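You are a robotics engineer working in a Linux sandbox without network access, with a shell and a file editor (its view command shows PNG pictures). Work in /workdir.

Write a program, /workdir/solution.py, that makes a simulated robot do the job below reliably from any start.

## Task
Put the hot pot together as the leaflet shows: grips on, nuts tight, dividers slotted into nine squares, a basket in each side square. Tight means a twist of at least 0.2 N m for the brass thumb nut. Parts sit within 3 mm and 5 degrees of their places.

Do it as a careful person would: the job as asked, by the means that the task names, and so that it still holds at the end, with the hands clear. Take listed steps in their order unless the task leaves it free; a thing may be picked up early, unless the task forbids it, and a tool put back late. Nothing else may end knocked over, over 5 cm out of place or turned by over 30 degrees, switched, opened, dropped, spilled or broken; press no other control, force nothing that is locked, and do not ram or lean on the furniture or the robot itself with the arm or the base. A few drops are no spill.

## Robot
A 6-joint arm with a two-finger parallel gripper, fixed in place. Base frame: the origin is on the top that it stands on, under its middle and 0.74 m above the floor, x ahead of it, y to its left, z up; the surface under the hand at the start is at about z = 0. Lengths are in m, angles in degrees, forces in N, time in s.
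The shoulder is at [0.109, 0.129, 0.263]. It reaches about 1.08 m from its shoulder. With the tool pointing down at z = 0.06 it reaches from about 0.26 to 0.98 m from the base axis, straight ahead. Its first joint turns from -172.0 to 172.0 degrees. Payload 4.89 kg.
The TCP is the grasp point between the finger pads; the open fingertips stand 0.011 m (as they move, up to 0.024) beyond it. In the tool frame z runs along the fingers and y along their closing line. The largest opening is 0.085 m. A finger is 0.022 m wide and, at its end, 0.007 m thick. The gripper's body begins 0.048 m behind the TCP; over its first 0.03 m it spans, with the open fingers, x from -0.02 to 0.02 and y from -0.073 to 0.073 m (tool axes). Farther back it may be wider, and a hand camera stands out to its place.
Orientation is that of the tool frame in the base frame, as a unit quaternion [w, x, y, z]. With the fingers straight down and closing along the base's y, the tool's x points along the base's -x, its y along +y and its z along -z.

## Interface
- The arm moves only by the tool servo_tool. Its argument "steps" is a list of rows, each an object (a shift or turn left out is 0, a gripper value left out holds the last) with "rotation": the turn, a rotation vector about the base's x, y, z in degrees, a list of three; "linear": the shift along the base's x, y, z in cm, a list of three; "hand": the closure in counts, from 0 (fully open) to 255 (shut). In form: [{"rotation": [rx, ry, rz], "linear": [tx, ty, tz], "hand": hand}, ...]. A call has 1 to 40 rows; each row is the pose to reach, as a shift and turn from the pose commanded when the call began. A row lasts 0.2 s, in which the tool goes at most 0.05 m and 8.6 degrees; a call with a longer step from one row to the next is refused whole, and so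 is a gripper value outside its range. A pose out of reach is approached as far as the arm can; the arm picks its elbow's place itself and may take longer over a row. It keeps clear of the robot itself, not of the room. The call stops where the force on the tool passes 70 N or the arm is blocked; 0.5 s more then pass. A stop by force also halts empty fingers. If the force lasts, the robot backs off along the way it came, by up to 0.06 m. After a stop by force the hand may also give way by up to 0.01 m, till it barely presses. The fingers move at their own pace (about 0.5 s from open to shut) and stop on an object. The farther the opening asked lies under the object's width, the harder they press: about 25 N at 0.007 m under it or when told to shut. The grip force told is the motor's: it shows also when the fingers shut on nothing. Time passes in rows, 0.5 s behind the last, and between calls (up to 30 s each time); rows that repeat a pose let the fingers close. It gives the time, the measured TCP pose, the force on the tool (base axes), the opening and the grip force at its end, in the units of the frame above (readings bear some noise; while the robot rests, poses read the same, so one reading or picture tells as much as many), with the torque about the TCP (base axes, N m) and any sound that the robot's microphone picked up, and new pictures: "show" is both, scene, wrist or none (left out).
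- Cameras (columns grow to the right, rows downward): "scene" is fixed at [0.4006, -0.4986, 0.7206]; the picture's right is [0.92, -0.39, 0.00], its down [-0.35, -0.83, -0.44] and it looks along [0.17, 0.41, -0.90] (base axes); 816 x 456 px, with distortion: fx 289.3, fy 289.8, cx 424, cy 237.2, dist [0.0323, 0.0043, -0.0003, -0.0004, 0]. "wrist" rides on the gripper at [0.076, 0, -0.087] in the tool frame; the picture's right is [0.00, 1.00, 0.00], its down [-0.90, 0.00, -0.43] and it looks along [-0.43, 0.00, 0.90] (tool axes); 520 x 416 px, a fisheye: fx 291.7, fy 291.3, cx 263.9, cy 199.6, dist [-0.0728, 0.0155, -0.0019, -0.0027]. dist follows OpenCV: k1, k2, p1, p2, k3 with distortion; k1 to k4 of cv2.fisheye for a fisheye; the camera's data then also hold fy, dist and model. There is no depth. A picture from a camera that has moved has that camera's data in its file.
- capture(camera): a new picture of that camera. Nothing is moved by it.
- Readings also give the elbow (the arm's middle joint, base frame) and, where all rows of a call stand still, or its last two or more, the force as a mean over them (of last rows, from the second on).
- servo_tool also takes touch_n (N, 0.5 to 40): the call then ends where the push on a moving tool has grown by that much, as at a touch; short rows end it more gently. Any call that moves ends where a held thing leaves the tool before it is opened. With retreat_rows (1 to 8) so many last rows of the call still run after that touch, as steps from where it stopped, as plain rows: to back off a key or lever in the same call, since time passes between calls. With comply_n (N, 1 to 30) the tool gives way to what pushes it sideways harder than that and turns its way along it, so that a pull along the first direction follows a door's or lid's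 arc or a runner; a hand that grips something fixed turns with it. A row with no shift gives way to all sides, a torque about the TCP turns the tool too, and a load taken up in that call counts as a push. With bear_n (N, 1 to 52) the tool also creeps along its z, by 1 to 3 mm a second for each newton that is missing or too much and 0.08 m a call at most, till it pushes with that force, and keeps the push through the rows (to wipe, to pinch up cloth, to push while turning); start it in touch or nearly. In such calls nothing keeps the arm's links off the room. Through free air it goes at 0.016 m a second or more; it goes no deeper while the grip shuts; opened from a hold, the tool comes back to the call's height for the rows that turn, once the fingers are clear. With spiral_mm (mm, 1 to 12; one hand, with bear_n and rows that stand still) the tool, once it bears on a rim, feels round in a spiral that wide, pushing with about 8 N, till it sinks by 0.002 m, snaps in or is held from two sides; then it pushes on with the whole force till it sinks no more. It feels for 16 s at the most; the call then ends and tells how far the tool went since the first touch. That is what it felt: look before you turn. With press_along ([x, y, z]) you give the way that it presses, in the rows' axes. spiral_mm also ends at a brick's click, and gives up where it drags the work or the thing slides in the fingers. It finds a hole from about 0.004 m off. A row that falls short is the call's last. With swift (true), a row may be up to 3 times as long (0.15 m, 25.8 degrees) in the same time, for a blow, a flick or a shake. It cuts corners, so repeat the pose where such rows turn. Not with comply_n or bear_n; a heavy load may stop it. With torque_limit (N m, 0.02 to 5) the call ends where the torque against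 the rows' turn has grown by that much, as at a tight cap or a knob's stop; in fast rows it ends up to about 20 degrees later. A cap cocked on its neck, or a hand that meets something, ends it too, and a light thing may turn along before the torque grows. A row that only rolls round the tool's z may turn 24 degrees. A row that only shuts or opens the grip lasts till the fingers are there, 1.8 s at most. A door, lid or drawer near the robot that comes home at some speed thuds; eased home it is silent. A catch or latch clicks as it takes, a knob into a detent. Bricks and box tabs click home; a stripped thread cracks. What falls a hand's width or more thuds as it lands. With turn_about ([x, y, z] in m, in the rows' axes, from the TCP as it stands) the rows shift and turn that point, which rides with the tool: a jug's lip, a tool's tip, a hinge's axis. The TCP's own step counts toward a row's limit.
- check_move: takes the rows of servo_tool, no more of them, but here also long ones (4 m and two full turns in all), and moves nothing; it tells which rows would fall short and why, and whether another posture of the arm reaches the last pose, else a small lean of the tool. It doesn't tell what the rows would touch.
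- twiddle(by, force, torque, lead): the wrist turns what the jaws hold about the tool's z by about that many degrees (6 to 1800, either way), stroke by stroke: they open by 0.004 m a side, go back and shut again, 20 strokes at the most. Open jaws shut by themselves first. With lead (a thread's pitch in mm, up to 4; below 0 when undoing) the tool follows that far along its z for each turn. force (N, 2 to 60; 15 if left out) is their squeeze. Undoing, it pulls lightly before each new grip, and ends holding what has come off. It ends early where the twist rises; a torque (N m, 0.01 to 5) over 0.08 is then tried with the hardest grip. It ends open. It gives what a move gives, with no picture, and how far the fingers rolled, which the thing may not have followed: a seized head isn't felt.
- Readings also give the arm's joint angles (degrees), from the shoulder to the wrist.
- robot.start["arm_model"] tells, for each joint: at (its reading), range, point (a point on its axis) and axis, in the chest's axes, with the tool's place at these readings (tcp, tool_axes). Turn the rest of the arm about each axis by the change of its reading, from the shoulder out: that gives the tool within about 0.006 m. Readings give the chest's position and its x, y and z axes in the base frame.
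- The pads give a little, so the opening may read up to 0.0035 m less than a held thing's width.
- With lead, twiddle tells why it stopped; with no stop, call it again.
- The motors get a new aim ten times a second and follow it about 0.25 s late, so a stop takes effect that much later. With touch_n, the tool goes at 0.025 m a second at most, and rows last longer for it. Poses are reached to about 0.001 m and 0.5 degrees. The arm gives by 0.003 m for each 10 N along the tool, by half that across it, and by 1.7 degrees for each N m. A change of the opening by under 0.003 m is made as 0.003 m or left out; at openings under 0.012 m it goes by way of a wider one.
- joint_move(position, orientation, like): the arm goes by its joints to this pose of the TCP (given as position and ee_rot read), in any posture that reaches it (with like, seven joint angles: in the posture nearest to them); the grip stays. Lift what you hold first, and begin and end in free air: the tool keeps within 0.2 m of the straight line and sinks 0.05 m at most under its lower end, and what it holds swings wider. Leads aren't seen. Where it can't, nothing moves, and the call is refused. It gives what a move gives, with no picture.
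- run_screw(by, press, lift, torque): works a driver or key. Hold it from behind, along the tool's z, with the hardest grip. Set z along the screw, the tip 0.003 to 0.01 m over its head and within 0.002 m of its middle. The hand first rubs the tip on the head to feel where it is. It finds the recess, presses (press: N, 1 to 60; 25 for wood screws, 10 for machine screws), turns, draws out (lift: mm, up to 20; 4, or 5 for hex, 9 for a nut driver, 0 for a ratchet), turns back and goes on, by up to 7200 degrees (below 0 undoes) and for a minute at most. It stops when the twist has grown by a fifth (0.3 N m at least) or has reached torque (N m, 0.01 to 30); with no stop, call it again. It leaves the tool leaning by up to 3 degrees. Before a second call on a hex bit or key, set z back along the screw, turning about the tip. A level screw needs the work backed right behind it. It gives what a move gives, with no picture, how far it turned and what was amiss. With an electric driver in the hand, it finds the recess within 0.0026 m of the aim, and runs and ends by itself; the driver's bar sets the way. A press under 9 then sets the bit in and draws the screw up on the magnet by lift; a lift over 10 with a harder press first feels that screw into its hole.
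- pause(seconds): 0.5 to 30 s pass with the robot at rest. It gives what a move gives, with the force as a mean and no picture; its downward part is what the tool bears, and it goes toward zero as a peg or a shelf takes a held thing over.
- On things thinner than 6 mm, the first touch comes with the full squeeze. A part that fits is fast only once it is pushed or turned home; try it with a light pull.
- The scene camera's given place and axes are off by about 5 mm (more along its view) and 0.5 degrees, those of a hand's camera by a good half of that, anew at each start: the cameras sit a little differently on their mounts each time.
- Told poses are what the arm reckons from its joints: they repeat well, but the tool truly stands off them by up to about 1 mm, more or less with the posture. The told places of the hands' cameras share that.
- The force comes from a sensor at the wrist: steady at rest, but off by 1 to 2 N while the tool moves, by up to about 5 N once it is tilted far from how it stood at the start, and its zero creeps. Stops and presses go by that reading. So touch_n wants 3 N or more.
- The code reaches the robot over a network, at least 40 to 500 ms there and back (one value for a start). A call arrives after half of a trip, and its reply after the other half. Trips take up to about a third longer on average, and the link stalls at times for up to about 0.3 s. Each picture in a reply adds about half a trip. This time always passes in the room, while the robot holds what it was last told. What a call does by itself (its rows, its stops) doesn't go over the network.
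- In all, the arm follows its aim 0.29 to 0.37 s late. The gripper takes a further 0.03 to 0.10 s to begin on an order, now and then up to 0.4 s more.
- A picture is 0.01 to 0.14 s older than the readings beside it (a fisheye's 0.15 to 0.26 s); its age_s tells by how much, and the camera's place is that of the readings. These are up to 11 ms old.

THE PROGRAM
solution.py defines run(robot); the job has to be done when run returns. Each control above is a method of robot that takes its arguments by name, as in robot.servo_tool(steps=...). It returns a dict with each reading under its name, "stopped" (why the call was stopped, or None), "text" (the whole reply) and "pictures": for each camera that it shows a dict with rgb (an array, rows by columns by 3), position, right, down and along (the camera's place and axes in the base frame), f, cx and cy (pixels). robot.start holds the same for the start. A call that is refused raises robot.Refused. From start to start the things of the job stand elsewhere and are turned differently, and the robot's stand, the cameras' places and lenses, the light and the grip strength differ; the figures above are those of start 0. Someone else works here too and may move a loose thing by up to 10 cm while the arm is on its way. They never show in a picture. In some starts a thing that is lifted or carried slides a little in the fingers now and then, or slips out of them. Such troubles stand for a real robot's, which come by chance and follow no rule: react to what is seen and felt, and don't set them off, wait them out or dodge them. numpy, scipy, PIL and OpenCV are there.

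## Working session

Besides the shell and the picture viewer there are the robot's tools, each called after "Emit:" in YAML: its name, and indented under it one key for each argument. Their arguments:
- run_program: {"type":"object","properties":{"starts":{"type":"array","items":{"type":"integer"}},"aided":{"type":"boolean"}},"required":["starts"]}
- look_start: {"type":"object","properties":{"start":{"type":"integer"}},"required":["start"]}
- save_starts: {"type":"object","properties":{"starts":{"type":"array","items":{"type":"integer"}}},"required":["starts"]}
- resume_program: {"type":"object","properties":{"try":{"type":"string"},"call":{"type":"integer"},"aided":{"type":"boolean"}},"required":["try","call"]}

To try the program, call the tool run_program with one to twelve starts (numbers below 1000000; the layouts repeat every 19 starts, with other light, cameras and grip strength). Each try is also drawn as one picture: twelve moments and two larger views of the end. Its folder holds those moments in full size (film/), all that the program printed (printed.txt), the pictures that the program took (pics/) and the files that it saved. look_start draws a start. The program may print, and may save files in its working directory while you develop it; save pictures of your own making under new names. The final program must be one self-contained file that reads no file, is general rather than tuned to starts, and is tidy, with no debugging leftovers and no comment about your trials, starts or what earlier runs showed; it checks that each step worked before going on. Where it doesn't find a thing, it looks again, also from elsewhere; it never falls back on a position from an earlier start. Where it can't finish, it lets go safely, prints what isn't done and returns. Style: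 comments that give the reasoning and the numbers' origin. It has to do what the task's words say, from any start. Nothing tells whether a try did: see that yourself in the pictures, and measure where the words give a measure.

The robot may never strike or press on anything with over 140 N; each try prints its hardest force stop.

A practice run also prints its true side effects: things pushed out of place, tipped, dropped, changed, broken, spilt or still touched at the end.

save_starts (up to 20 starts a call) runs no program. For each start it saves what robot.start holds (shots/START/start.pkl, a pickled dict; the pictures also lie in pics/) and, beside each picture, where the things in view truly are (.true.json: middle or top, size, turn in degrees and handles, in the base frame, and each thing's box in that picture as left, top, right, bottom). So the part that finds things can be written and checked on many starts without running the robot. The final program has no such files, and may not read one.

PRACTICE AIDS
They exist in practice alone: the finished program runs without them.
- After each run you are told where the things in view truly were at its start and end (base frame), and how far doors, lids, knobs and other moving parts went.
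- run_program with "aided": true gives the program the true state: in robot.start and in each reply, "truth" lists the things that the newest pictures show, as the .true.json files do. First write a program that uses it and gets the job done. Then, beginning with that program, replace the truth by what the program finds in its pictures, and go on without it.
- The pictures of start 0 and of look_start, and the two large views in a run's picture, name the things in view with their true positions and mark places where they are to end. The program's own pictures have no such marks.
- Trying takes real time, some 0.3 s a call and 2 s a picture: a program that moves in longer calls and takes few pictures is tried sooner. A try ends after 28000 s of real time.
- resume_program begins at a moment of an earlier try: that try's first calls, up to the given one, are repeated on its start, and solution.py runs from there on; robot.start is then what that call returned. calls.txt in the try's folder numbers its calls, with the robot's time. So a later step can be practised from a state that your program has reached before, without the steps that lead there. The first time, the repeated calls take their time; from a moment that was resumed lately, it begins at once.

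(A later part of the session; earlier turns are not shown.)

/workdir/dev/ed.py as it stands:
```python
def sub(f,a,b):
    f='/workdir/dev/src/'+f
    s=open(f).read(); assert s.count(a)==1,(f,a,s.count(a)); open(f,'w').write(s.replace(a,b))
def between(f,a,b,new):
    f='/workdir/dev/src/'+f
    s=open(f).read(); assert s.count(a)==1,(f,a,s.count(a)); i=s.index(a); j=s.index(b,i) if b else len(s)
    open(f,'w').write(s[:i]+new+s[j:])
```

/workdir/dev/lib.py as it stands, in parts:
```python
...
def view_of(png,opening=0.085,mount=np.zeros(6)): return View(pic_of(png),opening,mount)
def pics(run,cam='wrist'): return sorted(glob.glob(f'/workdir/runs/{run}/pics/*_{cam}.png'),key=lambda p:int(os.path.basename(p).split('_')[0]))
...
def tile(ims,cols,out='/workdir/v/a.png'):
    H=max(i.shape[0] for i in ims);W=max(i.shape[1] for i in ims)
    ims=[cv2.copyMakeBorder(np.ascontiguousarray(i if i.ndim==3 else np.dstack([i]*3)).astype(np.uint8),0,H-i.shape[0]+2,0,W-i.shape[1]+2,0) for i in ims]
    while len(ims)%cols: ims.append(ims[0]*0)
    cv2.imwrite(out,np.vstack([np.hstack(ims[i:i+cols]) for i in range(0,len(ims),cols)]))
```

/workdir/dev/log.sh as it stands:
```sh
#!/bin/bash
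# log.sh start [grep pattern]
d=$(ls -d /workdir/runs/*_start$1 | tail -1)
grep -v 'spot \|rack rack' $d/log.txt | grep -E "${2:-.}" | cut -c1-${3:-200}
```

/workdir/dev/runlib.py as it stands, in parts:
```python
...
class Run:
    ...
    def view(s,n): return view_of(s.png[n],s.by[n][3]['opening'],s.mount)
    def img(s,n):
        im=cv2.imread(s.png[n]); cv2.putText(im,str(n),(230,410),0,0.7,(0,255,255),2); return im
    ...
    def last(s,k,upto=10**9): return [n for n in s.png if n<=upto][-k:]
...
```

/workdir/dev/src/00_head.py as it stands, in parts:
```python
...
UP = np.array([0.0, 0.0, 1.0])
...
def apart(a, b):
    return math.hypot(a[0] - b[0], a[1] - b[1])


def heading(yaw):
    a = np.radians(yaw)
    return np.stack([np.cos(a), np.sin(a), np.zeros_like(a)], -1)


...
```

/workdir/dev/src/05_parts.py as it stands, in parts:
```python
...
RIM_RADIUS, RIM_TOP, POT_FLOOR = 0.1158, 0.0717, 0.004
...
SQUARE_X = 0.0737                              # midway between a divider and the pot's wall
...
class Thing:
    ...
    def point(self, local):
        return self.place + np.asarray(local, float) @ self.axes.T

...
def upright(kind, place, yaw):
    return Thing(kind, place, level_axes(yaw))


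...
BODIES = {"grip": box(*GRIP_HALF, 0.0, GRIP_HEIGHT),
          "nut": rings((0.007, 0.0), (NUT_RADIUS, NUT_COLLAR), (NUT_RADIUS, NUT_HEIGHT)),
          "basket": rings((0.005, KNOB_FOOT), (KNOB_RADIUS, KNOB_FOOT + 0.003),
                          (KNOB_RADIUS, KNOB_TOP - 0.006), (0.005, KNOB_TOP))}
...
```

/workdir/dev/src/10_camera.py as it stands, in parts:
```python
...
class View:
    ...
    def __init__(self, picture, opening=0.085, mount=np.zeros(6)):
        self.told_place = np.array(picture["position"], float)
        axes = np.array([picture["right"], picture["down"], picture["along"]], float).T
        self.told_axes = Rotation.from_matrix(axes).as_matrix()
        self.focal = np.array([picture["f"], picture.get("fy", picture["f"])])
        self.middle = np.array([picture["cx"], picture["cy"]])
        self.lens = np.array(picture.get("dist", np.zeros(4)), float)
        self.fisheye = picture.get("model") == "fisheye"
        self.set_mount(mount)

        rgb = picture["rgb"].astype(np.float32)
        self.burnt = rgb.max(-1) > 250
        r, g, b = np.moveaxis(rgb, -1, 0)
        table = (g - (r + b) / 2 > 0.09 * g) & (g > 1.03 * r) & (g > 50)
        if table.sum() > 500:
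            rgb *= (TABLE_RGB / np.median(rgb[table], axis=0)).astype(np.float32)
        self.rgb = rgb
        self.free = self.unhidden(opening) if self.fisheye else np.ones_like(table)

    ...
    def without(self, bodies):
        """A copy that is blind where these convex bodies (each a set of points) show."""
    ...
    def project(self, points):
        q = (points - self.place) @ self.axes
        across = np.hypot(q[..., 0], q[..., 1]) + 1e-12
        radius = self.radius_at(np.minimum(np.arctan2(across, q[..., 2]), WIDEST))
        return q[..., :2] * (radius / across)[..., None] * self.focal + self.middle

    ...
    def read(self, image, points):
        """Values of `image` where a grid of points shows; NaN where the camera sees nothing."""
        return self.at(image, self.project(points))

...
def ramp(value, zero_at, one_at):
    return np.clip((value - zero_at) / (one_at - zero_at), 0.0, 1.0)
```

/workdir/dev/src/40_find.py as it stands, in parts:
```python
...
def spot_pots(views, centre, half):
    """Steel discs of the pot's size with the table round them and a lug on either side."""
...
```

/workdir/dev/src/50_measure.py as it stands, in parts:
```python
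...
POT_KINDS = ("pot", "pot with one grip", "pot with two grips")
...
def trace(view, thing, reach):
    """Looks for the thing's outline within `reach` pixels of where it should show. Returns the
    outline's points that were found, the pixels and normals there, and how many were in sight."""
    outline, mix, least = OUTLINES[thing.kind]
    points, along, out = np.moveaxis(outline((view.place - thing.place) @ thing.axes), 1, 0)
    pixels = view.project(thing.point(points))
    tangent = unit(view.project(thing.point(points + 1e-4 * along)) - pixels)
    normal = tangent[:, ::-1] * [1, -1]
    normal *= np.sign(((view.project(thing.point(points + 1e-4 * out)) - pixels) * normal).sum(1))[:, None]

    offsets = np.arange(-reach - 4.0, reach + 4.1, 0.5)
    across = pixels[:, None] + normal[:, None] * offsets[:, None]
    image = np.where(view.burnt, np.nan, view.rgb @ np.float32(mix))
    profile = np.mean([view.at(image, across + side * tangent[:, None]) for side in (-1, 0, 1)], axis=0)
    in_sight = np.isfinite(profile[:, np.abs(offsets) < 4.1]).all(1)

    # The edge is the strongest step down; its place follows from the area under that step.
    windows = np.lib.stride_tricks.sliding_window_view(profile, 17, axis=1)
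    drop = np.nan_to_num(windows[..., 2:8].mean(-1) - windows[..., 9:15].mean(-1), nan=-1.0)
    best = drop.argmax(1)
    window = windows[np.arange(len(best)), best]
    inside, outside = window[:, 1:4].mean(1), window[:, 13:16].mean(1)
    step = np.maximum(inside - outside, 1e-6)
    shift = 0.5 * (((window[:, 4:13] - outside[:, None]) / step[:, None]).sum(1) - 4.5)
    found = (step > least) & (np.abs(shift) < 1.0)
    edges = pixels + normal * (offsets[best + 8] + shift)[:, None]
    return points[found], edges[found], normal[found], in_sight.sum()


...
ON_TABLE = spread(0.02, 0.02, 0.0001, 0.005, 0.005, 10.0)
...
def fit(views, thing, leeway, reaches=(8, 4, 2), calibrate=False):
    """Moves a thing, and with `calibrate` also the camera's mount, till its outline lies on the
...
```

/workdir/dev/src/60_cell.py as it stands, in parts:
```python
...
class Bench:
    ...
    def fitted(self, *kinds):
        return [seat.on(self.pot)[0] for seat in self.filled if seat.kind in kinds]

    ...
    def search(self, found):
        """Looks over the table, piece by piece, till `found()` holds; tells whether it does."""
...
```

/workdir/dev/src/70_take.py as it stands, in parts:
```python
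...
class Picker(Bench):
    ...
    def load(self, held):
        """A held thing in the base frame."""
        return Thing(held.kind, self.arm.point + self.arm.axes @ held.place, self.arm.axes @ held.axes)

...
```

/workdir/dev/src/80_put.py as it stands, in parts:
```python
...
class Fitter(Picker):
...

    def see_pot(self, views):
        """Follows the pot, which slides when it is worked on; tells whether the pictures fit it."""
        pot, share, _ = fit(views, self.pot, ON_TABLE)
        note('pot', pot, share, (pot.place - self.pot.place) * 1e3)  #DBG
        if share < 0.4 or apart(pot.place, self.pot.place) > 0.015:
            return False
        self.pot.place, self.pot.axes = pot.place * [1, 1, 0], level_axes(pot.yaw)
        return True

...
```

View /workdir/v/a.png

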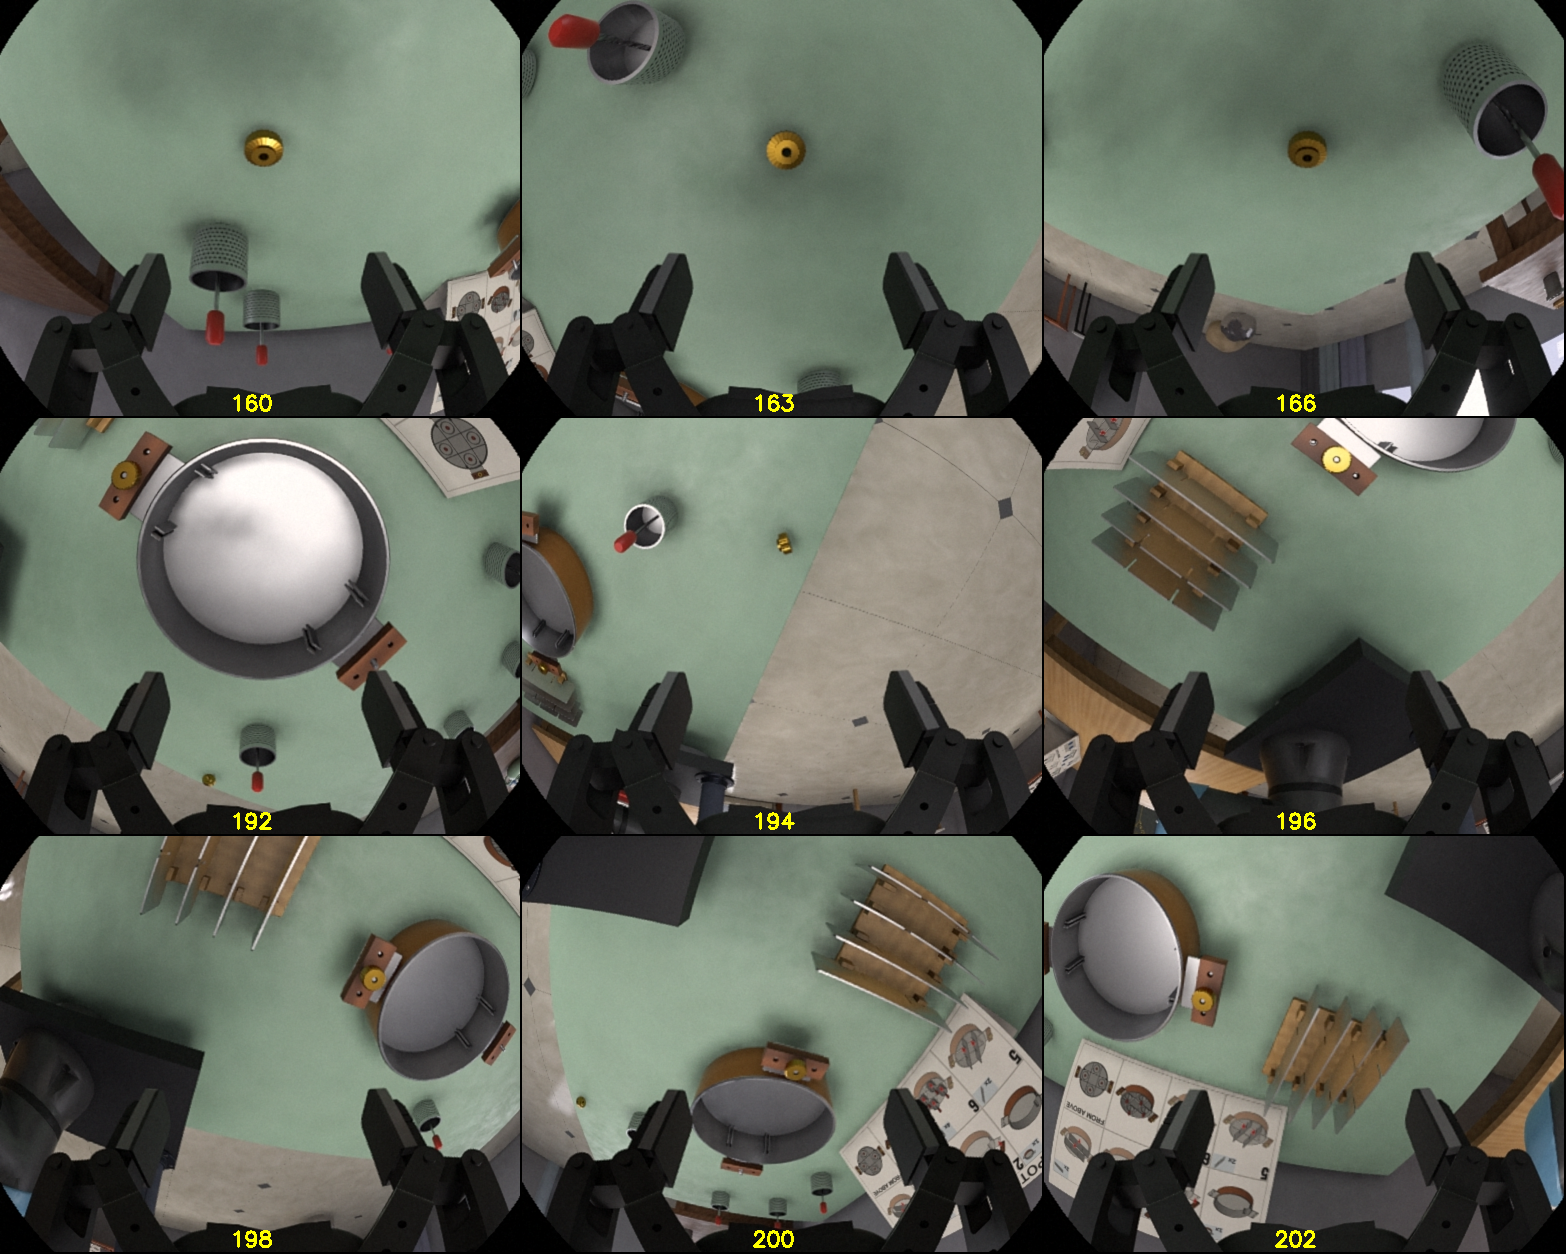

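```bash
cd /workdir; for s in 63 64 65; do echo "-- $s"; dev/log.sh $s "sits|TROUBLE|== (basket|inspect)|located|pot pot|grasp basket" | awk '/== basket/{c++} c>=1' | head -48 | cut -c1-130 | grep -v "== basket"; done | head -110; dev/log.sh 60 | grep -B5 -A14 -m1 TROUBLE | cut -c1-170
```

```text
-- 63
[296 1061.4] grasp basket[328.4,-816.9,0.0 yaw 0.00 tilt 0.0,0.0] 15 0 0.0156 [ 0.33 -0.82  0.11 15.17  0.1   0.13]
[300 1070.2] pot pot with two grips[318.5,-532.9,-0.2 yaw -257.29 tilt 0.0,0.0] 0.8542 [ 0.1197 -0.3258 -0.1599]
[308 1091.0] sits basket 1 [ 0.0724 -0.5327  0.0006]
[319 1114.2] grasp basket[90.2,-548.8,0.0 yaw 0.00 tilt 0.0,0.0] 0 -15 0.0156 [  0.09  -0.55   0.1    0.02 -15.17  -0.12]
[323 1122.0] pot pot with two grips[319.4,-532.6,0.0 yaw -257.09 tilt 0.0,0.0] 0.902 [0.8751 0.2614 0.0283]
[331 1143.1] sits basket 0.8889 [ 1.3551  0.0402 -0.0019]
[342 1166.9] grasp basket[280.4,-934.0,0.0 yaw 0.00 tilt 0.0,0.0] 60 -30 0.016 [  0.28  -0.93   0.1   60.03 -29.94   0.38]
[346 1175.7] pot pot with two grips[317.8,-532.8,0.1 yaw -257.06 tilt 0.0,0.0] 1 [-1.58 -0.16  0.09]
[354 1196.6] sits basket 1 [ 0.2295  1.1797 -0.0005]
[366 1229.4] grasp basket[399.7,-943.7,0.0 yaw 0.00 tilt 0.0,0.0] 90 -30 0.016 [  0.4   -0.94   0.1   89.93 -30.25  -0.07]
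[370 1238.7] pot pot with two grips[317.6,-532.9,0.0 yaw -256.83 tilt 0.0,-0.0] 0.9579 [-0.2247 -0.1266  0.0209]
[378 1259.6] sits basket 1 [-0.1578  1.2436 -0.0007]
[378 1259.6] == inspect False None
[384 1275.2] pot pot with two grips[319.0,-532.9,0.2 yaw -257.14 tilt 0.0,-0.0] 1 [1.4186 0.0084 0.18  ]
[386 1278.9] sits basket 0.75 [ 0.3939  0.222  -0.0006]
[388 1282.7] sits basket 0.45 [ 1.84  0.59 -0.  ]
[390 1286.4] sits basket 1 [-0.1758  1.0192 -0.0002]
[392 1290.1] sits basket 0.3 [-1.14  1.78 -0.  ]
[392 1290.1] TROUBLE a basket has left its place
[395 1295.4] pot pot with two grips[318.9,-532.9,0.0 yaw -257.11 tilt 0.0,-0.0] 1 [-0.0652  0.0029  0.018 ]
[412 1344.2] located basket[393.6,-514.2,4.4 yaw 13.86 tilt 2.8,-0.1] 2.755
[414 1349.4] sits basket 0.05 [0.1034 0.8285 0.    ]
[442 1426.7] pot pot with two grips[318.5,-533.0,0.2 yaw -257.18 tilt 0.0,0.0] 1.006 [-0.3847 -0.1243  0.2247]
[462 1490.4] located basket[578.1,-195.7,-0.6 yaw 89.99 tilt -1.4,0.7] 1.559
[473 1514.8] grasp basket[579.4,-193.1,0.0 yaw 0.00 tilt 0.0,0.0] 315 0 0.0156 [  0.58  -0.19   0.11 -45.39  -0.27   0.24]
[477 1523.6] pot pot with two grips[318.9,-533.2,-0.1 yaw -256.94 tilt 0.0,-0.0] 0.8583 [ 0.3451 -0.2358 -0.0869]
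[485 1544.7] sits basket 0.9444 [ 0.28    0.4095 -0.0007]
[485 1544.7] == inspect False None
[491 1559.5] pot pot with two grips[318.8,-532.8,0.0 yaw -257.12 tilt 0.0,0.0] 1 [-0.1056  0.4067  0.037 ]
[493 1563.1] sits basket 0 [0. 0. 0.]
[493 1563.1] TROUBLE a basket has left its place
[496 1568.4] pot pot with two grips[318.6,-532.9,0.3 yaw -257.12 tilt 0.0,0.0] 1 [-0.1746 -0.0179  0.2562]
[513 1617.6] located basket[300.6,-462.3,4.8 yaw -255.00 tilt -0.3,1.0] 1.044
[515 1622.7] sits basket 1 [-0.1678  0.1053 -0.0002]
[515 1622.7] == inspect False None
[521 1637.5] pot pot with two grips[318.6,-532.8,0.2 yaw -257.12 tilt 0.0,0.0] 0.9799 [-0.0095  0.0526  0.2063]
[523 1641.2] sits basket 0.3 [ 2.57 -0.18 -0.  ]
[523 1641.2] TROUBLE a basket has left its place
-- 64
[285 972.4] grasp basket[194.5,868.7,0.0 yaw 0.00 tilt 0.0,0.0] 210 0 0.0158 [   0.19    0.87    0.11 -149.98   -0.11   -0.03]
[289 980.3] pot pot with two grips[267.8,567.4,0.1 yaw 19.00 tilt -0.0,-0.0] 1 [ 0.0288 -0.3223  0.1154]
[297 999.8] sits basket 1 [ 0.2065 -0.9999  0.0139]
[308 1021.1] grasp basket[313.7,803.7,0.0 yaw 0.00 tilt 0.0,0.0] 210 0 0.0158 [   0.31    0.8     0.1  -149.98   -0.     -0.  ]
[312 1028.4] pot pot with two grips[268.0,567.0,0.0 yaw 19.11 tilt -0.0,-0.0] 0.94 [ 0.1368 -0.4003  0.0081]
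[320 1048.0] sits basket 0.9722 [ 0.3847 -0.624   0.0238]
[331 1068.9] grasp basket[213.0,774.8,0.0 yaw 0.00 tilt 0.0,0.0] 225 0 0.0158 [   0.21    0.77    0.11 -134.87    0.21    0.09]
[335 1076.4] pot pot with two grips[268.5,567.3,0.0 yaw 19.31 tilt -0.0,-0.0] 0.9431 [0.5252 0.3581 0.0194]
[343 1095.8] sits basket 1 [ 0.8685 -0.109   0.0127]
[354 1118.1] grasp basket[296.0,950.6,0.0 yaw 0.00 tilt 0.0,0.0] 225 -30 0.0155 [   0.29    0.95    0.1  -135.17  -30.06    0.26]
[358 1126.6] pot pot with two grips[268.1,567.6,0.0 yaw 19.20 tilt -0.0,0.0] 0.9658 [-0.4097  0.2459  0.0378]
[366 1146.0] sits basket 0.9667 [-0.7639 -1.1195  0.0012]
[366 1146.0] == inspect False None
[372 1160.5] pot pot with two grips[267.9,567.6,-0.0 yaw 19.25 tilt 0.0,-0.0] 1 [-0.2278  0.0272 -0.0095]
[374 1163.8] sits basket 0 [0. 0. 0.]
[374 1163.8] TROUBLE a basket has left its place
[377 1168.5] pot pot with two grips[268.1,567.8,-0.0 yaw 19.11 tilt -0.0,0.0] 1 [ 0.209   0.1857 -0.0183]
[394 1213.8] located basket[341.1,593.7,4.4 yaw -225.15 tilt -0.4,-3.0] 3.011
[396 1218.5] sits basket 0.45 [-0.75 -2.    0.  ]
[396 1218.5] == inspect False None
[402 1232.1] pot pot with two grips[267.8,567.8,-0.1 yaw 19.18 tilt -0.0,0.0] 0.9819 [-0.2444 -0.0309 -0.0631]
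[404 1235.5] sits basket 1 [ 0.2348 -0.8738  0.0044]
[406 1238.7] sits basket 0.35 [ 1.0338 -0.7465 -0.    ]
[406 1238.7] TROUBLE a basket has left its place
[409 1243.5] pot pot with two grips[268.2,568.1,-0.0 yaw 19.23 tilt -0.0,-0.0] 1 [ 0.3361  0.2775 -0.0046]
[426 1288.9] located basket[199.8,543.3,4.1 yaw -195.06 tilt -0.2,-0.5] 0.5245
[428 1293.5] sits basket 0.2 [ 0.67 -1.79  0.  ]
[452 1352.2] pot pot with two grips[268.4,567.4,0.1 yaw 19.25 tilt -0.0,0.0] 0.988 [ 0.2309 -0.6989  0.072 ]
[470 1403.7] located basket[511.8,451.9,-1.3 yaw 89.97 tilt 2.0,-1.6] 2.543
[481 1426.1] grasp basket[508.2,448.0,0.0 yaw 0.00 tilt 0.0,0.0] 30 0 0.0158 [ 0.51  0.45  0.1  30.38 -0.23  0.41]
[485 1434.0] pot pot with two grips[268.5,567.8,0.0 yaw 19.36 tilt 0.0,-0.0] 0.8721 [0.063  0.471  0.0102]
[493 1453.3] sits basket 1 [0.4175 0.1526 0.0261]
[493 1453.3] == inspect False None
[499 1466.7] pot pot with two grips[267.9,567.5,-0.0 yaw 19.28 tilt 0.0,0.0] 0.9639 [-0.5316 -0.3616 -0.0022]
[501 1470.0] sits basket 0 [0. 0. 0.]
[501 1470.0] TROUBLE a basket has left its place
-- 65
[300 1035.0] grasp basket[575.6,-416.9,0.0 yaw 0.00 tilt 0.0,0.0] 300 0 0.0159 [  0.58  -0.42   0.11 -60.     0.06   0.1 ]
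[304 1042.8] pot pot with two grips[517.7,-174.2,-0.0 yaw 40.80 tilt -0.0,0.0] 0.9159 [ 0.1182 -0.433  -0.0493]
[312 1062.7] sits basket 1 [-0.1733  0.2129  0.0086]
[323 1084.9] grasp basket[715.2,-345.5,0.0 yaw 0.00 tilt 0.0,0.0] 315 0 0.0159 [  0.72  -0.35   0.11 -45.03  -0.36   0.03]
[327 1092.9] pot pot with two grips[518.2,-174.8,0.1 yaw 40.67 tilt -0.0,0.0] 0.9024 [ 0.478  -0.5631  0.0556]
[335 1112.6] sits basket 1.032 [0.0731 0.0688 0.0155]
[346 1136.3] grasp basket[803.9,-452.4,0.0 yaw 0.00 tilt 0.0,0.0] 225 0 0.0157 [   0.8    -0.45    0.11 -134.97   -0.34    0.23]
[350 1144.8] pot pot with two grips[517.5,-174.5,-0.0 yaw 44.62 tilt 0.0,0.0] 0.9333 [-0.7557  0.3357 -0.0382]
[358 1164.6] sits basket 1 [ 0.339  -0.5961  0.0086]
[369 1187.7] grasp basket[915.0,-454.0,0.0 yaw 0.00 tilt 0.0,0.0] 195 -30 0.0157 [   0.91   -0.46    0.1  -165.06  -30.31    0.24]
[373 1196.2] pot pot with two grips[516.8,-174.4,-0.0 yaw 40.74 tilt -0.0,-0.0] 1 [-0.6645  0.0218 -0.0092]
[381 1215.9] sits basket 1.15 [-0.1931 -0.5727  0.0019]
[381 1215.9] == inspect False None
[387 1230.5] pot pot with two grips[517.5,-174.3,-0.1 yaw 40.89 tilt 0.0,-0.0] 1 [ 0.6811  0.151  -0.0885]
[389 1233.9] sits basket 1 [ 0.4216 -0.0794  0.0072]
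[391 1237.2] sits basket 1 [ 0.913  -0.1686  0.0064]
[393 1240.6] sits basket 1 [ 2.35 -3.98  0.  ]
[393 1240.6] TROUBLE a basket has left its place
[396 1245.4] pot pot with two grips[517.7,-174.0,0.0 yaw 40.81 tilt -0.0,-0.0] 1 [0.2129 0.2881 0.0055]
[414 1297.5] located basket[463.6,-231.2,4.6 yaw -239.28 tilt -1.8,2.1] 2.771
[441 1370.1] pot pot with two grips[517.4,-174.5,-0.1 yaw 40.79 tilt 0.0,0.0] 1 [-0.3015 -0.5437 -0.0801]
[458 1416.6] located basket[515.0,-435.5,-0.8 yaw 44.48 tilt -1.3,-1.9] 2.288
[469 1439.2] grasp basket[513.6,-431.2,-0.0 yaw 0.00 tilt 0.0,0.0] 0 0 0.0157 [ 0.514  -0.432   0.1049 -0.2294  0.1141 -0.2294]
[473 1446.7] pot pot with two grips[517.6,-173.9,0.1 yaw 43.10 tilt 0.0,-0.0] 0.8387 [0.2574 0.6527 0.11  ]
[481 1466.5] sits basket 0.9444 [ 0.3281 -0.3335  0.0241]
[481 1466.5] == inspect False None
[487 1480.7] pot pot with two grips[517.5,-174.2,-0.0 yaw 40.86 tilt -0.0,0.0] 0.9964 [-0.1215 -0.2798 -0.0131]
[489 1484.1] sits basket 0 [0. 0. 0.]
[489 1484.1] TROUBLE a basket has left its place
[492 1488.8] pot pot with two grips[517.3,-174.9,-0.0 yaw 40.94 tilt 0.0,0.0] 1 [-0.2569 -0.679  -0.0358]
[509 1534.9] located basket[574.7,-127.9,4.3 yaw -194.73 tilt -0.7,0.8] 1.01
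[511 1539.7] sits basket 1 [0.2733 0.6348 0.0088]
[511 1539.7] == inspect False None
[82 182.5] sits grip 1.011 [-0.8346 -0.5251 -0.006 ]
[82 182.5] == nut False None
[87 194.6] pot pot with two grips[303.4,-490.0,0.0 yaw 87.14 tilt -0.0,0.0] 1 [-0.139  -0.0049  0.0143]
[92 204.4] hover nut[178.5,-879.5,-0.0 yaw 26.83 tilt 0.0,-0.0] 0.7875 [-0.7667  0.546  -0.0034]
[98 216.2] grasp nut[178.5,-879.5,-0.0 yaw 0.00 tilt 0.0,0.0] 15 0 0 [ 0.18 -0.88  0.03 15.06 -0.16  0.33]
[100 219.6] TROUBLE the jaws shut to 0.0 mm, which is no nut
[100 219.6] == nut True None
[103 225.1] == nut False [ 0.1785 -0.8795 -0.    ]
[106 231.1] pot pot with two grips[303.6,-489.9,-0.0 yaw 87.09 tilt 0.0,-0.0] 0.9943 [ 0.2311  0.1347 -0.0179]
[115 257.1] body nut[131.2,-934.7,0.6 yaw 15.10 tilt 3.3,3.6] 4.905 4 ((19 5) (23 164) (38 36) (36 149))
[115 257.1] near ((nut[131.2,-934.7,0.6 yaw 15.10 tilt 3.3,3.6] 1))
[125 287.8] body nut[131.3,-935.3,-0.4 yaw 15.00 tilt -0.0,0.0] 3.818e-06 4 ((42 0) (55 168) (173 96) (182 90))
[125 287.8] near ((nut[131.3,-935.3,-0.4 yaw 15.00 tilt -0.0,0.0] 0.9844))
[125 287.8] located nut[131.3,-935.3,-0.4 yaw 15.00 tilt -0.0,0.0] 3.818e-06
[125 287.8] == nut False None
[130 302.0] pot pot with two grips[303.3,-490.3,0.2 yaw 87.08 tilt 0.0,0.0] 1 [-0.3451 -0.3949  0.1539]
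[135 311.7] hover nut[359.0,-871.7,-0.0 yaw 44.20 tilt 0.0,-0.0] 0.961 [-0.4534  0.6821 -0.001 ]
[141 323.3] grasp nut[359.0,-871.7,-0.0 yaw 0.00 tilt 0.0,0.0] 45 -15 0.0256 [  0.36  -0.87   0.03  45.33 -15.04  -0.06]
[142 324.4] load nut 0 [-0.2735  0.502  -0.0724] -0.0003878 0.5349
[145 331.9] pot stands 0.9474 [ 0.1244 -0.1574 -0.1358]
```

```bash
cd /workdir; cat > dev/t_a.py <<'E'
exec(open('/workdir/dev/runlib.py').read())
def note(*a): pass
ims=[]
for s,ns in (('63',(392,493)),('64',(374,406)),('65',(350,473))):
    r=Run(s)
    for n in ns: ims.append(r.img(n))
tile(ims,3)
E
python3 dev/t_a.py
```

```text
(no output)
```

View /workdir/v/a.png

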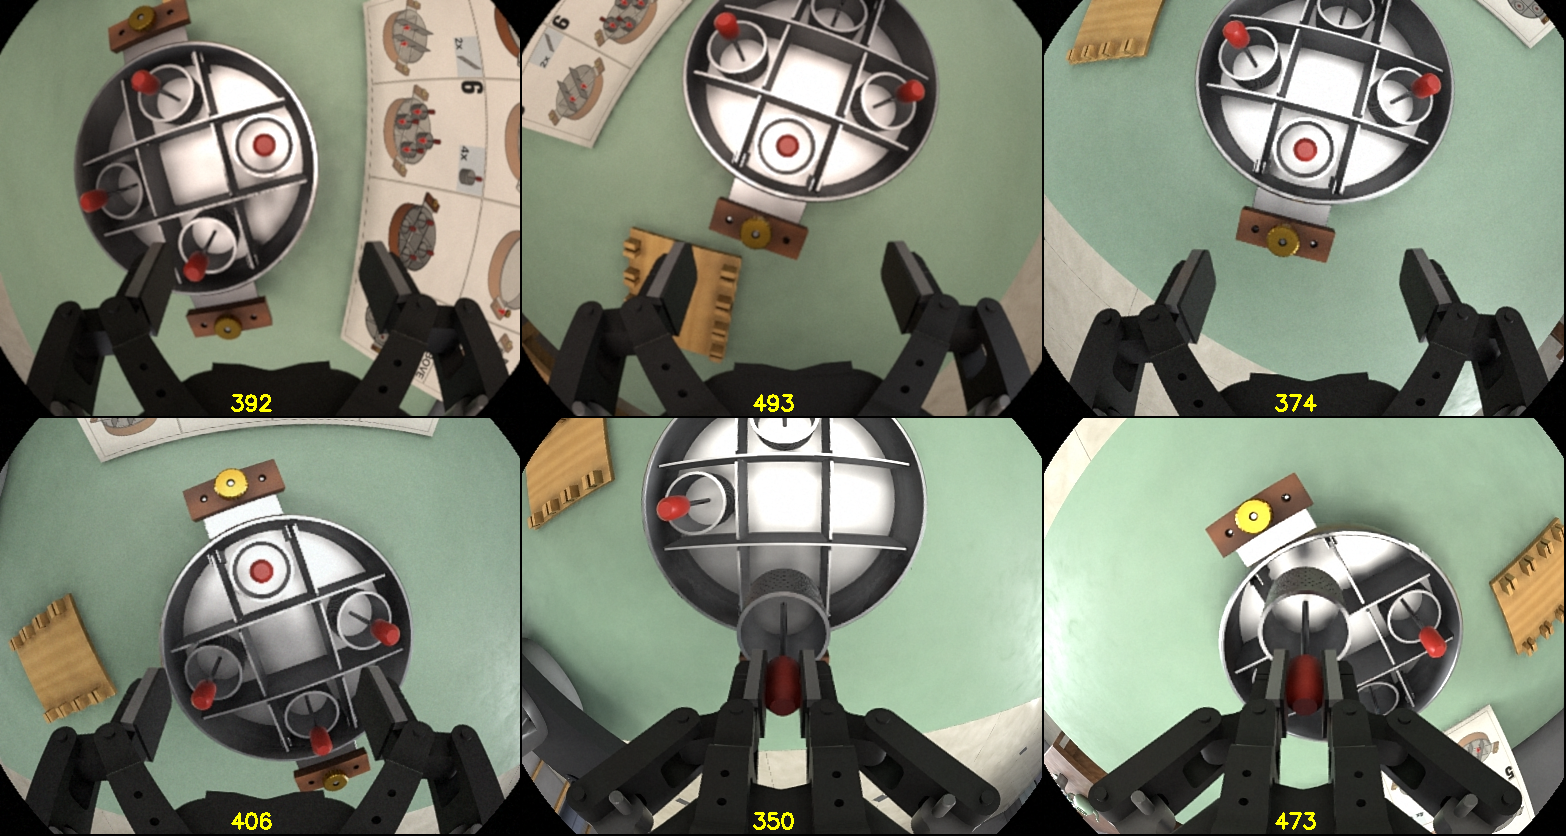

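```bash
cd /workdir; grep -n "burnt" dev/src/[0-9]*.py; python3 - <<'E'
import sys; sys.path.insert(0,'dev')
from ed import *
sub('10_camera.py','''        self.burnt = rgb.max(-1) > 250
''','''        self.burnt = rgb.max(-1) > 250
        glare = self.burnt & (rgb.min(-1) > 170)
''')
sub('10_camera.py','''        self.rgb = rgb
''','''        rgb[glare] = rgb[glare].max(-1, keepdims=True)     # clipped white has no colour to balance
        self.rgb = rgb
''')
sub('50_measure.py','''    image = np.where(view.burnt, np.nan, view.rgb @ np.float32(mix))
''','''    image = view.rgb @ np.float32(mix)
    if thing.kind in POT_KINDS:
        image[view.burnt] = np.nan                     # glare on the steel spreads past its edge
''')
sub('80_put.py','''    def see_pot(self, views):
        """Follows the pot, which slides when it is worked on; tells whether the pictures fit it."""
        pot, share, _ = fit(views, self.pot, ON_TABLE)
''','''    def fit_pot(self, views, leeway):
        """The pot by these pictures, and how well it fits. The edges of what is held, and of the
        baskets' knobs, would pass for the pot's own."""
        knobs = [basket.point(BODIES["basket"]) for basket in self.fitted("basket")]
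        views = [view.without(knobs + view.carried) for view in views]
        return fit(views, self.pot, leeway)[:2]

    def see_pot(self, views):
        """Follows the pot, which slides when it is worked on; tells whether the pictures fit it."""
        pot, share, _ = fit(views, self.pot, ON_TABLE)
''')
E
cat > dev/t_a.py <<'E'
exec(open('/workdir/dev/runlib.py').read())
def note(*a): pass
ps=pics('024_start66'); vs=[view_of(p) for p in ps[5:9]]
print(spot_pots(vs,np.array([.53,-.15,0]),0.35)[:2])
def parse(l):
    m=re.search(r'\[([-\d.]+),([-\d.]+),([-\d.]+) yaw ([-\d.]+)',l); return np.array([float(m[1]),float(m[2]),0])*1e-3,float(m[4])
for s in ('63','64','65','59','58'):
    r=Run(s); out=[];nut=[]
    for l in open(f'/workdir/runs/{r.run}/log.txt'):
        n=int(l[1:].split()[0])
        if 'pot pot' in l: pot=upright('pot',*parse(l.split('] ',1)[1]))
        if 'sits basket' in l:
            v=r.view(n); old=float(l.split()[4])
            ks=[upright('knob',pot.point(SQUARE_X*heading(t)+POT_FLOOR*UP),0) for t in (0.,90.,180.,270.)]
            k=min(ks,key=lambda k:abs(v.project(k.point([0,0,.1]))[0]-264)+.3*abs(v.project(k.point([0,0,.1]))[1]-170))
            seen,sh,_=fit([v],k,ON_TABLE,(10,5,2)); out.append(f'{old:.2f}>{sh:.2f}/{apart(seen.place,k.place)*1e3:.1f}')
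        if 'hover nut' in l:
            t=upright('nut',*parse(l.split('] ',1)[1])); seen,sh,_=fit([r.view(n)],t,ON_TABLE,(14,6,3)); nut.append(f"{l.split('] ')[2].split()[0]}>{sh:.2f}/{apart(seen.place,t.place)*1e3:.2f}")
    print(s,' '.join(out),'| nut',nut)
E
python3 dev/t_a.py
```

```text
dev/src/10_camera.py:21:        self.burnt = rgb.max(-1) > 250
dev/src/50_measure.py:90:    image = np.where(view.burnt, np.nan, view.rgb @ np.float32(mix))
[(0.5522064566612244, array([ 0.53, -0.15,  0.  ]), np.float64(140.0)), (0.26604163646698, array([0.625, 0.07 , 0.   ]), np.float64(64.0))]
63 1.00>1.00/0.5 0.89>0.86/1.3 1.00>1.00/1.3 1.00>1.00/1.3 0.75>1.00/0.0 0.45>1.00/1.9 1.00>1.00/1.1 0.30>1.00/2.0 0.05>1.00/2.1 0.94>0.94/0.5 0.00>1.00/0.6 1.00>1.00/0.2 0.30>1.00/2.1 0.00>1.00/1.7 1.00>1.00/1.1 1.00>1.00/1.2 0.85>1.00/0.7 1.00>1.00/0.5 1.00>1.00/0.3 | nut ['0.7125>0.71/0.03', '0.9821>0.96/0.21']
64 1.00>1.00/1.0 0.97>0.97/0.7 1.00>1.00/0.9 0.97>0.97/1.4 0.00>1.00/1.3 0.45>1.00/2.0 1.00>1.00/0.9 0.35>1.00/1.3 0.20>1.00/1.9 1.00>1.00/0.4 0.00>1.00/1.2 1.00>1.00/1.3 0.90>1.00/0.8 1.00>1.00/1.4 1.00>1.00/1.9 1.00>1.00/1.7 | nut ['0.6875>0.66/0.05', '0.9625>0.96/0.05']
65 1.00>1.00/0.1 1.03>1.00/0.1 1.00>1.00/0.6 1.15>1.09/0.6 1.00>1.00/0.4 1.00>1.00/0.9 1.00>1.00/4.7 0.94>0.94/0.5 0.00>1.00/1.0 1.00>1.00/0.7 0.00>1.00/1.5 0.80>1.00/0.5 0.10>1.00/0.9 0.80>1.00/1.0 0.00>1.00/3.4 1.00>1.00/3.3 0.97>0.97/0.4 0.85>1.00/0.4 0.95>1.00/0.7 0.95>1.00/0.9 0.70>1.00/1.0 | nut ['0.75>0.70/0.27', '0.7125>0.69/0.16']
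59 0.92>0.92/0.7 0.94>0.94/1.4 0.80>1.00/0.7 0.75>1.00/2.0 1.00>1.00/0.4 1.00>1.00/2.0 1.00>1.00/0.4 1.00>1.00/1.7 | nut ['0.7625>0.74/0.04', '0.775>0.78/0.06']
58 1.00>1.00/0.8 1.00>1.00/0.2 1.00>1.00/0.5 1.00>1.00/1.0 1.00>1.00/1.3 1.00>1.00/1.1 1.00>1.00/1.9 1.00>1.00/1.4 | nut ['0.6625>0.66/0.07', '0.925>0.94/0.04']
```

```bash
cd /workdir; python3 - <<'E'
import sys; sys.path.insert(0,'dev')
from ed import *
sub('10_camera.py','''        glare = self.burnt & (rgb.min(-1) > 170)
''','''        glare = ramp(rgb.min(-1, keepdims=True), 190.0, 225.0)
''')
sub('10_camera.py','''        rgb[glare] = rgb[glare].max(-1, keepdims=True)     # clipped white has no colour to balance
        self.rgb = rgb
''','''        self.rgb = rgb + glare * (rgb.mean(-1, keepdims=True) - rgb)       # glare is white in any light
''')
E
cat > dev/t_b.py <<'E'
exec(open('/workdir/dev/runlib.py').read())
def note(*a): pass
for d in sorted(glob.glob('/workdir/runs/02[1-4]*')):
    run=os.path.basename(d); k=int(run.split('start')[1]); J=json.load(open('/workdir/dev/layouts.json'))[str(k%19)]
    r=Run(run); L=[l for l in open(d+'/log.txt') if re.match(r'\[\d+ [\d.]+\] pot 0',l)]
    if not L: continue
    n=int(L[0][1:].split()[0]); r.mount=np.zeros(6); vs=[r.view(m) for m in r.last(4,n)]
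    f=spot_pots(vs,np.array(J['pot'][:2]+[0]),0.35)
    print(k,L[0].split()[3],[(round(s,2),round(fit(vs,upright('pot',p,y),ON_TABLE,(12,6,3))[1],2)) for s,p,y in f[:3]])
E
python3 dev/t_b.py
```

```text
41 0.7751 [(0.78, np.float64(0.31)), (0.31, np.float64(0.08)), (0.3, np.float64(0.09))]
43 0.7823 [(0.79, np.float64(1.0)), (0.3, np.float64(0.08)), (0.24, np.float64(0.02))]
44 0.7926 [(0.79, np.float64(0.66)), (0.32, np.float64(0.09)), (0.3, np.float64(0.13))]
46 0.7737 [(0.77, np.float64(0.37)), (0.24, np.float64(0.05)), (0.2, np.float64(0.11))]
47 0.7996 [(0.8, np.float64(0.97)), (0.26, np.float64(0.03)), (0.25, np.float64(0.07))]
48 0.6212 [(0.77, np.float64(0.72)), (0.32, np.float64(0.07))]
49 0.7615 [(0.77, np.float64(0.27)), (0.26, np.float64(0.1)), (0.24, np.float64(0.1))]
51 0.7718 [(0.77, np.float64(0.29)), (0.31, np.float64(0.09)), (0.25, np.float64(0.07))]
52 0.7231 [(0.72, np.float64(0.48)), (0.29, np.float64(0.05)), (0.24, np.float64(0.06))]
55 0.7463 [(0.75, np.float64(0.26)), (0.31, np.float64(0.06)), (0.28, np.float64(0.1))]
38 0.776 [(0.78, np.float64(0.34)), (0.3, np.float64(0.12)), (0.26, np.float64(0.09))]
40 0.7787 [(0.78, np.float64(0.36)), (0.26, np.float64(0.09)), (0.21, np.float64(0.11))]
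7 0.7853 [(0.79, np.float64(0.37)), (0.29, np.float64(0.12)), (0.23, np.float64(0.03))]
9 0.7675 [(0.77, np.float64(0.37)), (0.27, np.float64(0.1)), (0.25, np.float64(0.08))]
16 0.7845 [(0.79, np.float64(0.49)), (0.2, np.float64(0.0)), (0.2, np.float64(0.02))]
38 0.7754 [(0.78, np.float64(0.31)), (0.3, np.float64(0.12)), (0.26, np.float64(0.09))]
57 0.5603 [(0.78, np.float64(0.49)), (0.31, np.float64(0.12)), (0.26, np.float64(0.11))]
58 0.6877 [(0.76, np.float64(0.67)), (0.3, np.float64(0.08)), (0.28, np.float64(0.09))]
59 0.7301 [(0.77, np.float64(0.28)), (0.24, np.float64(0.14)), (0.21, np.float64(0.08))]
60 0.7218 [(0.77, np.float64(0.23)), (0.31, np.float64(0.1)), (0.29, np.float64(0.1))]
61 0.7857 [(0.79, np.float64(0.68)), (0.29, np.float64(0.05)), (0.27, np.float64(0.08))]
62 0.7772 [(0.79, np.float64(0.37)), (0.29, np.float64(0.08)), (0.24, np.float64(0.05))]
63 0.6914 [(0.78, np.float64(0.91)), (0.32, np.float64(0.1)), (0.3, np.float64(0.12))]
64 0.7562 [(0.76, np.float64(0.3)), (0.28, np.float64(0.1)), (0.23, np.float64(0.03))]
65 0.7716 [(0.77, np.float64(0.54)), (0.25, np.float64(0.13)), (0.21, np.float64(0.13))]
66 0.4099 [(0.71, np.float64(0.2)), (0.27, np.float64(0.04)), (0.25, np.float64(0.03))]
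```

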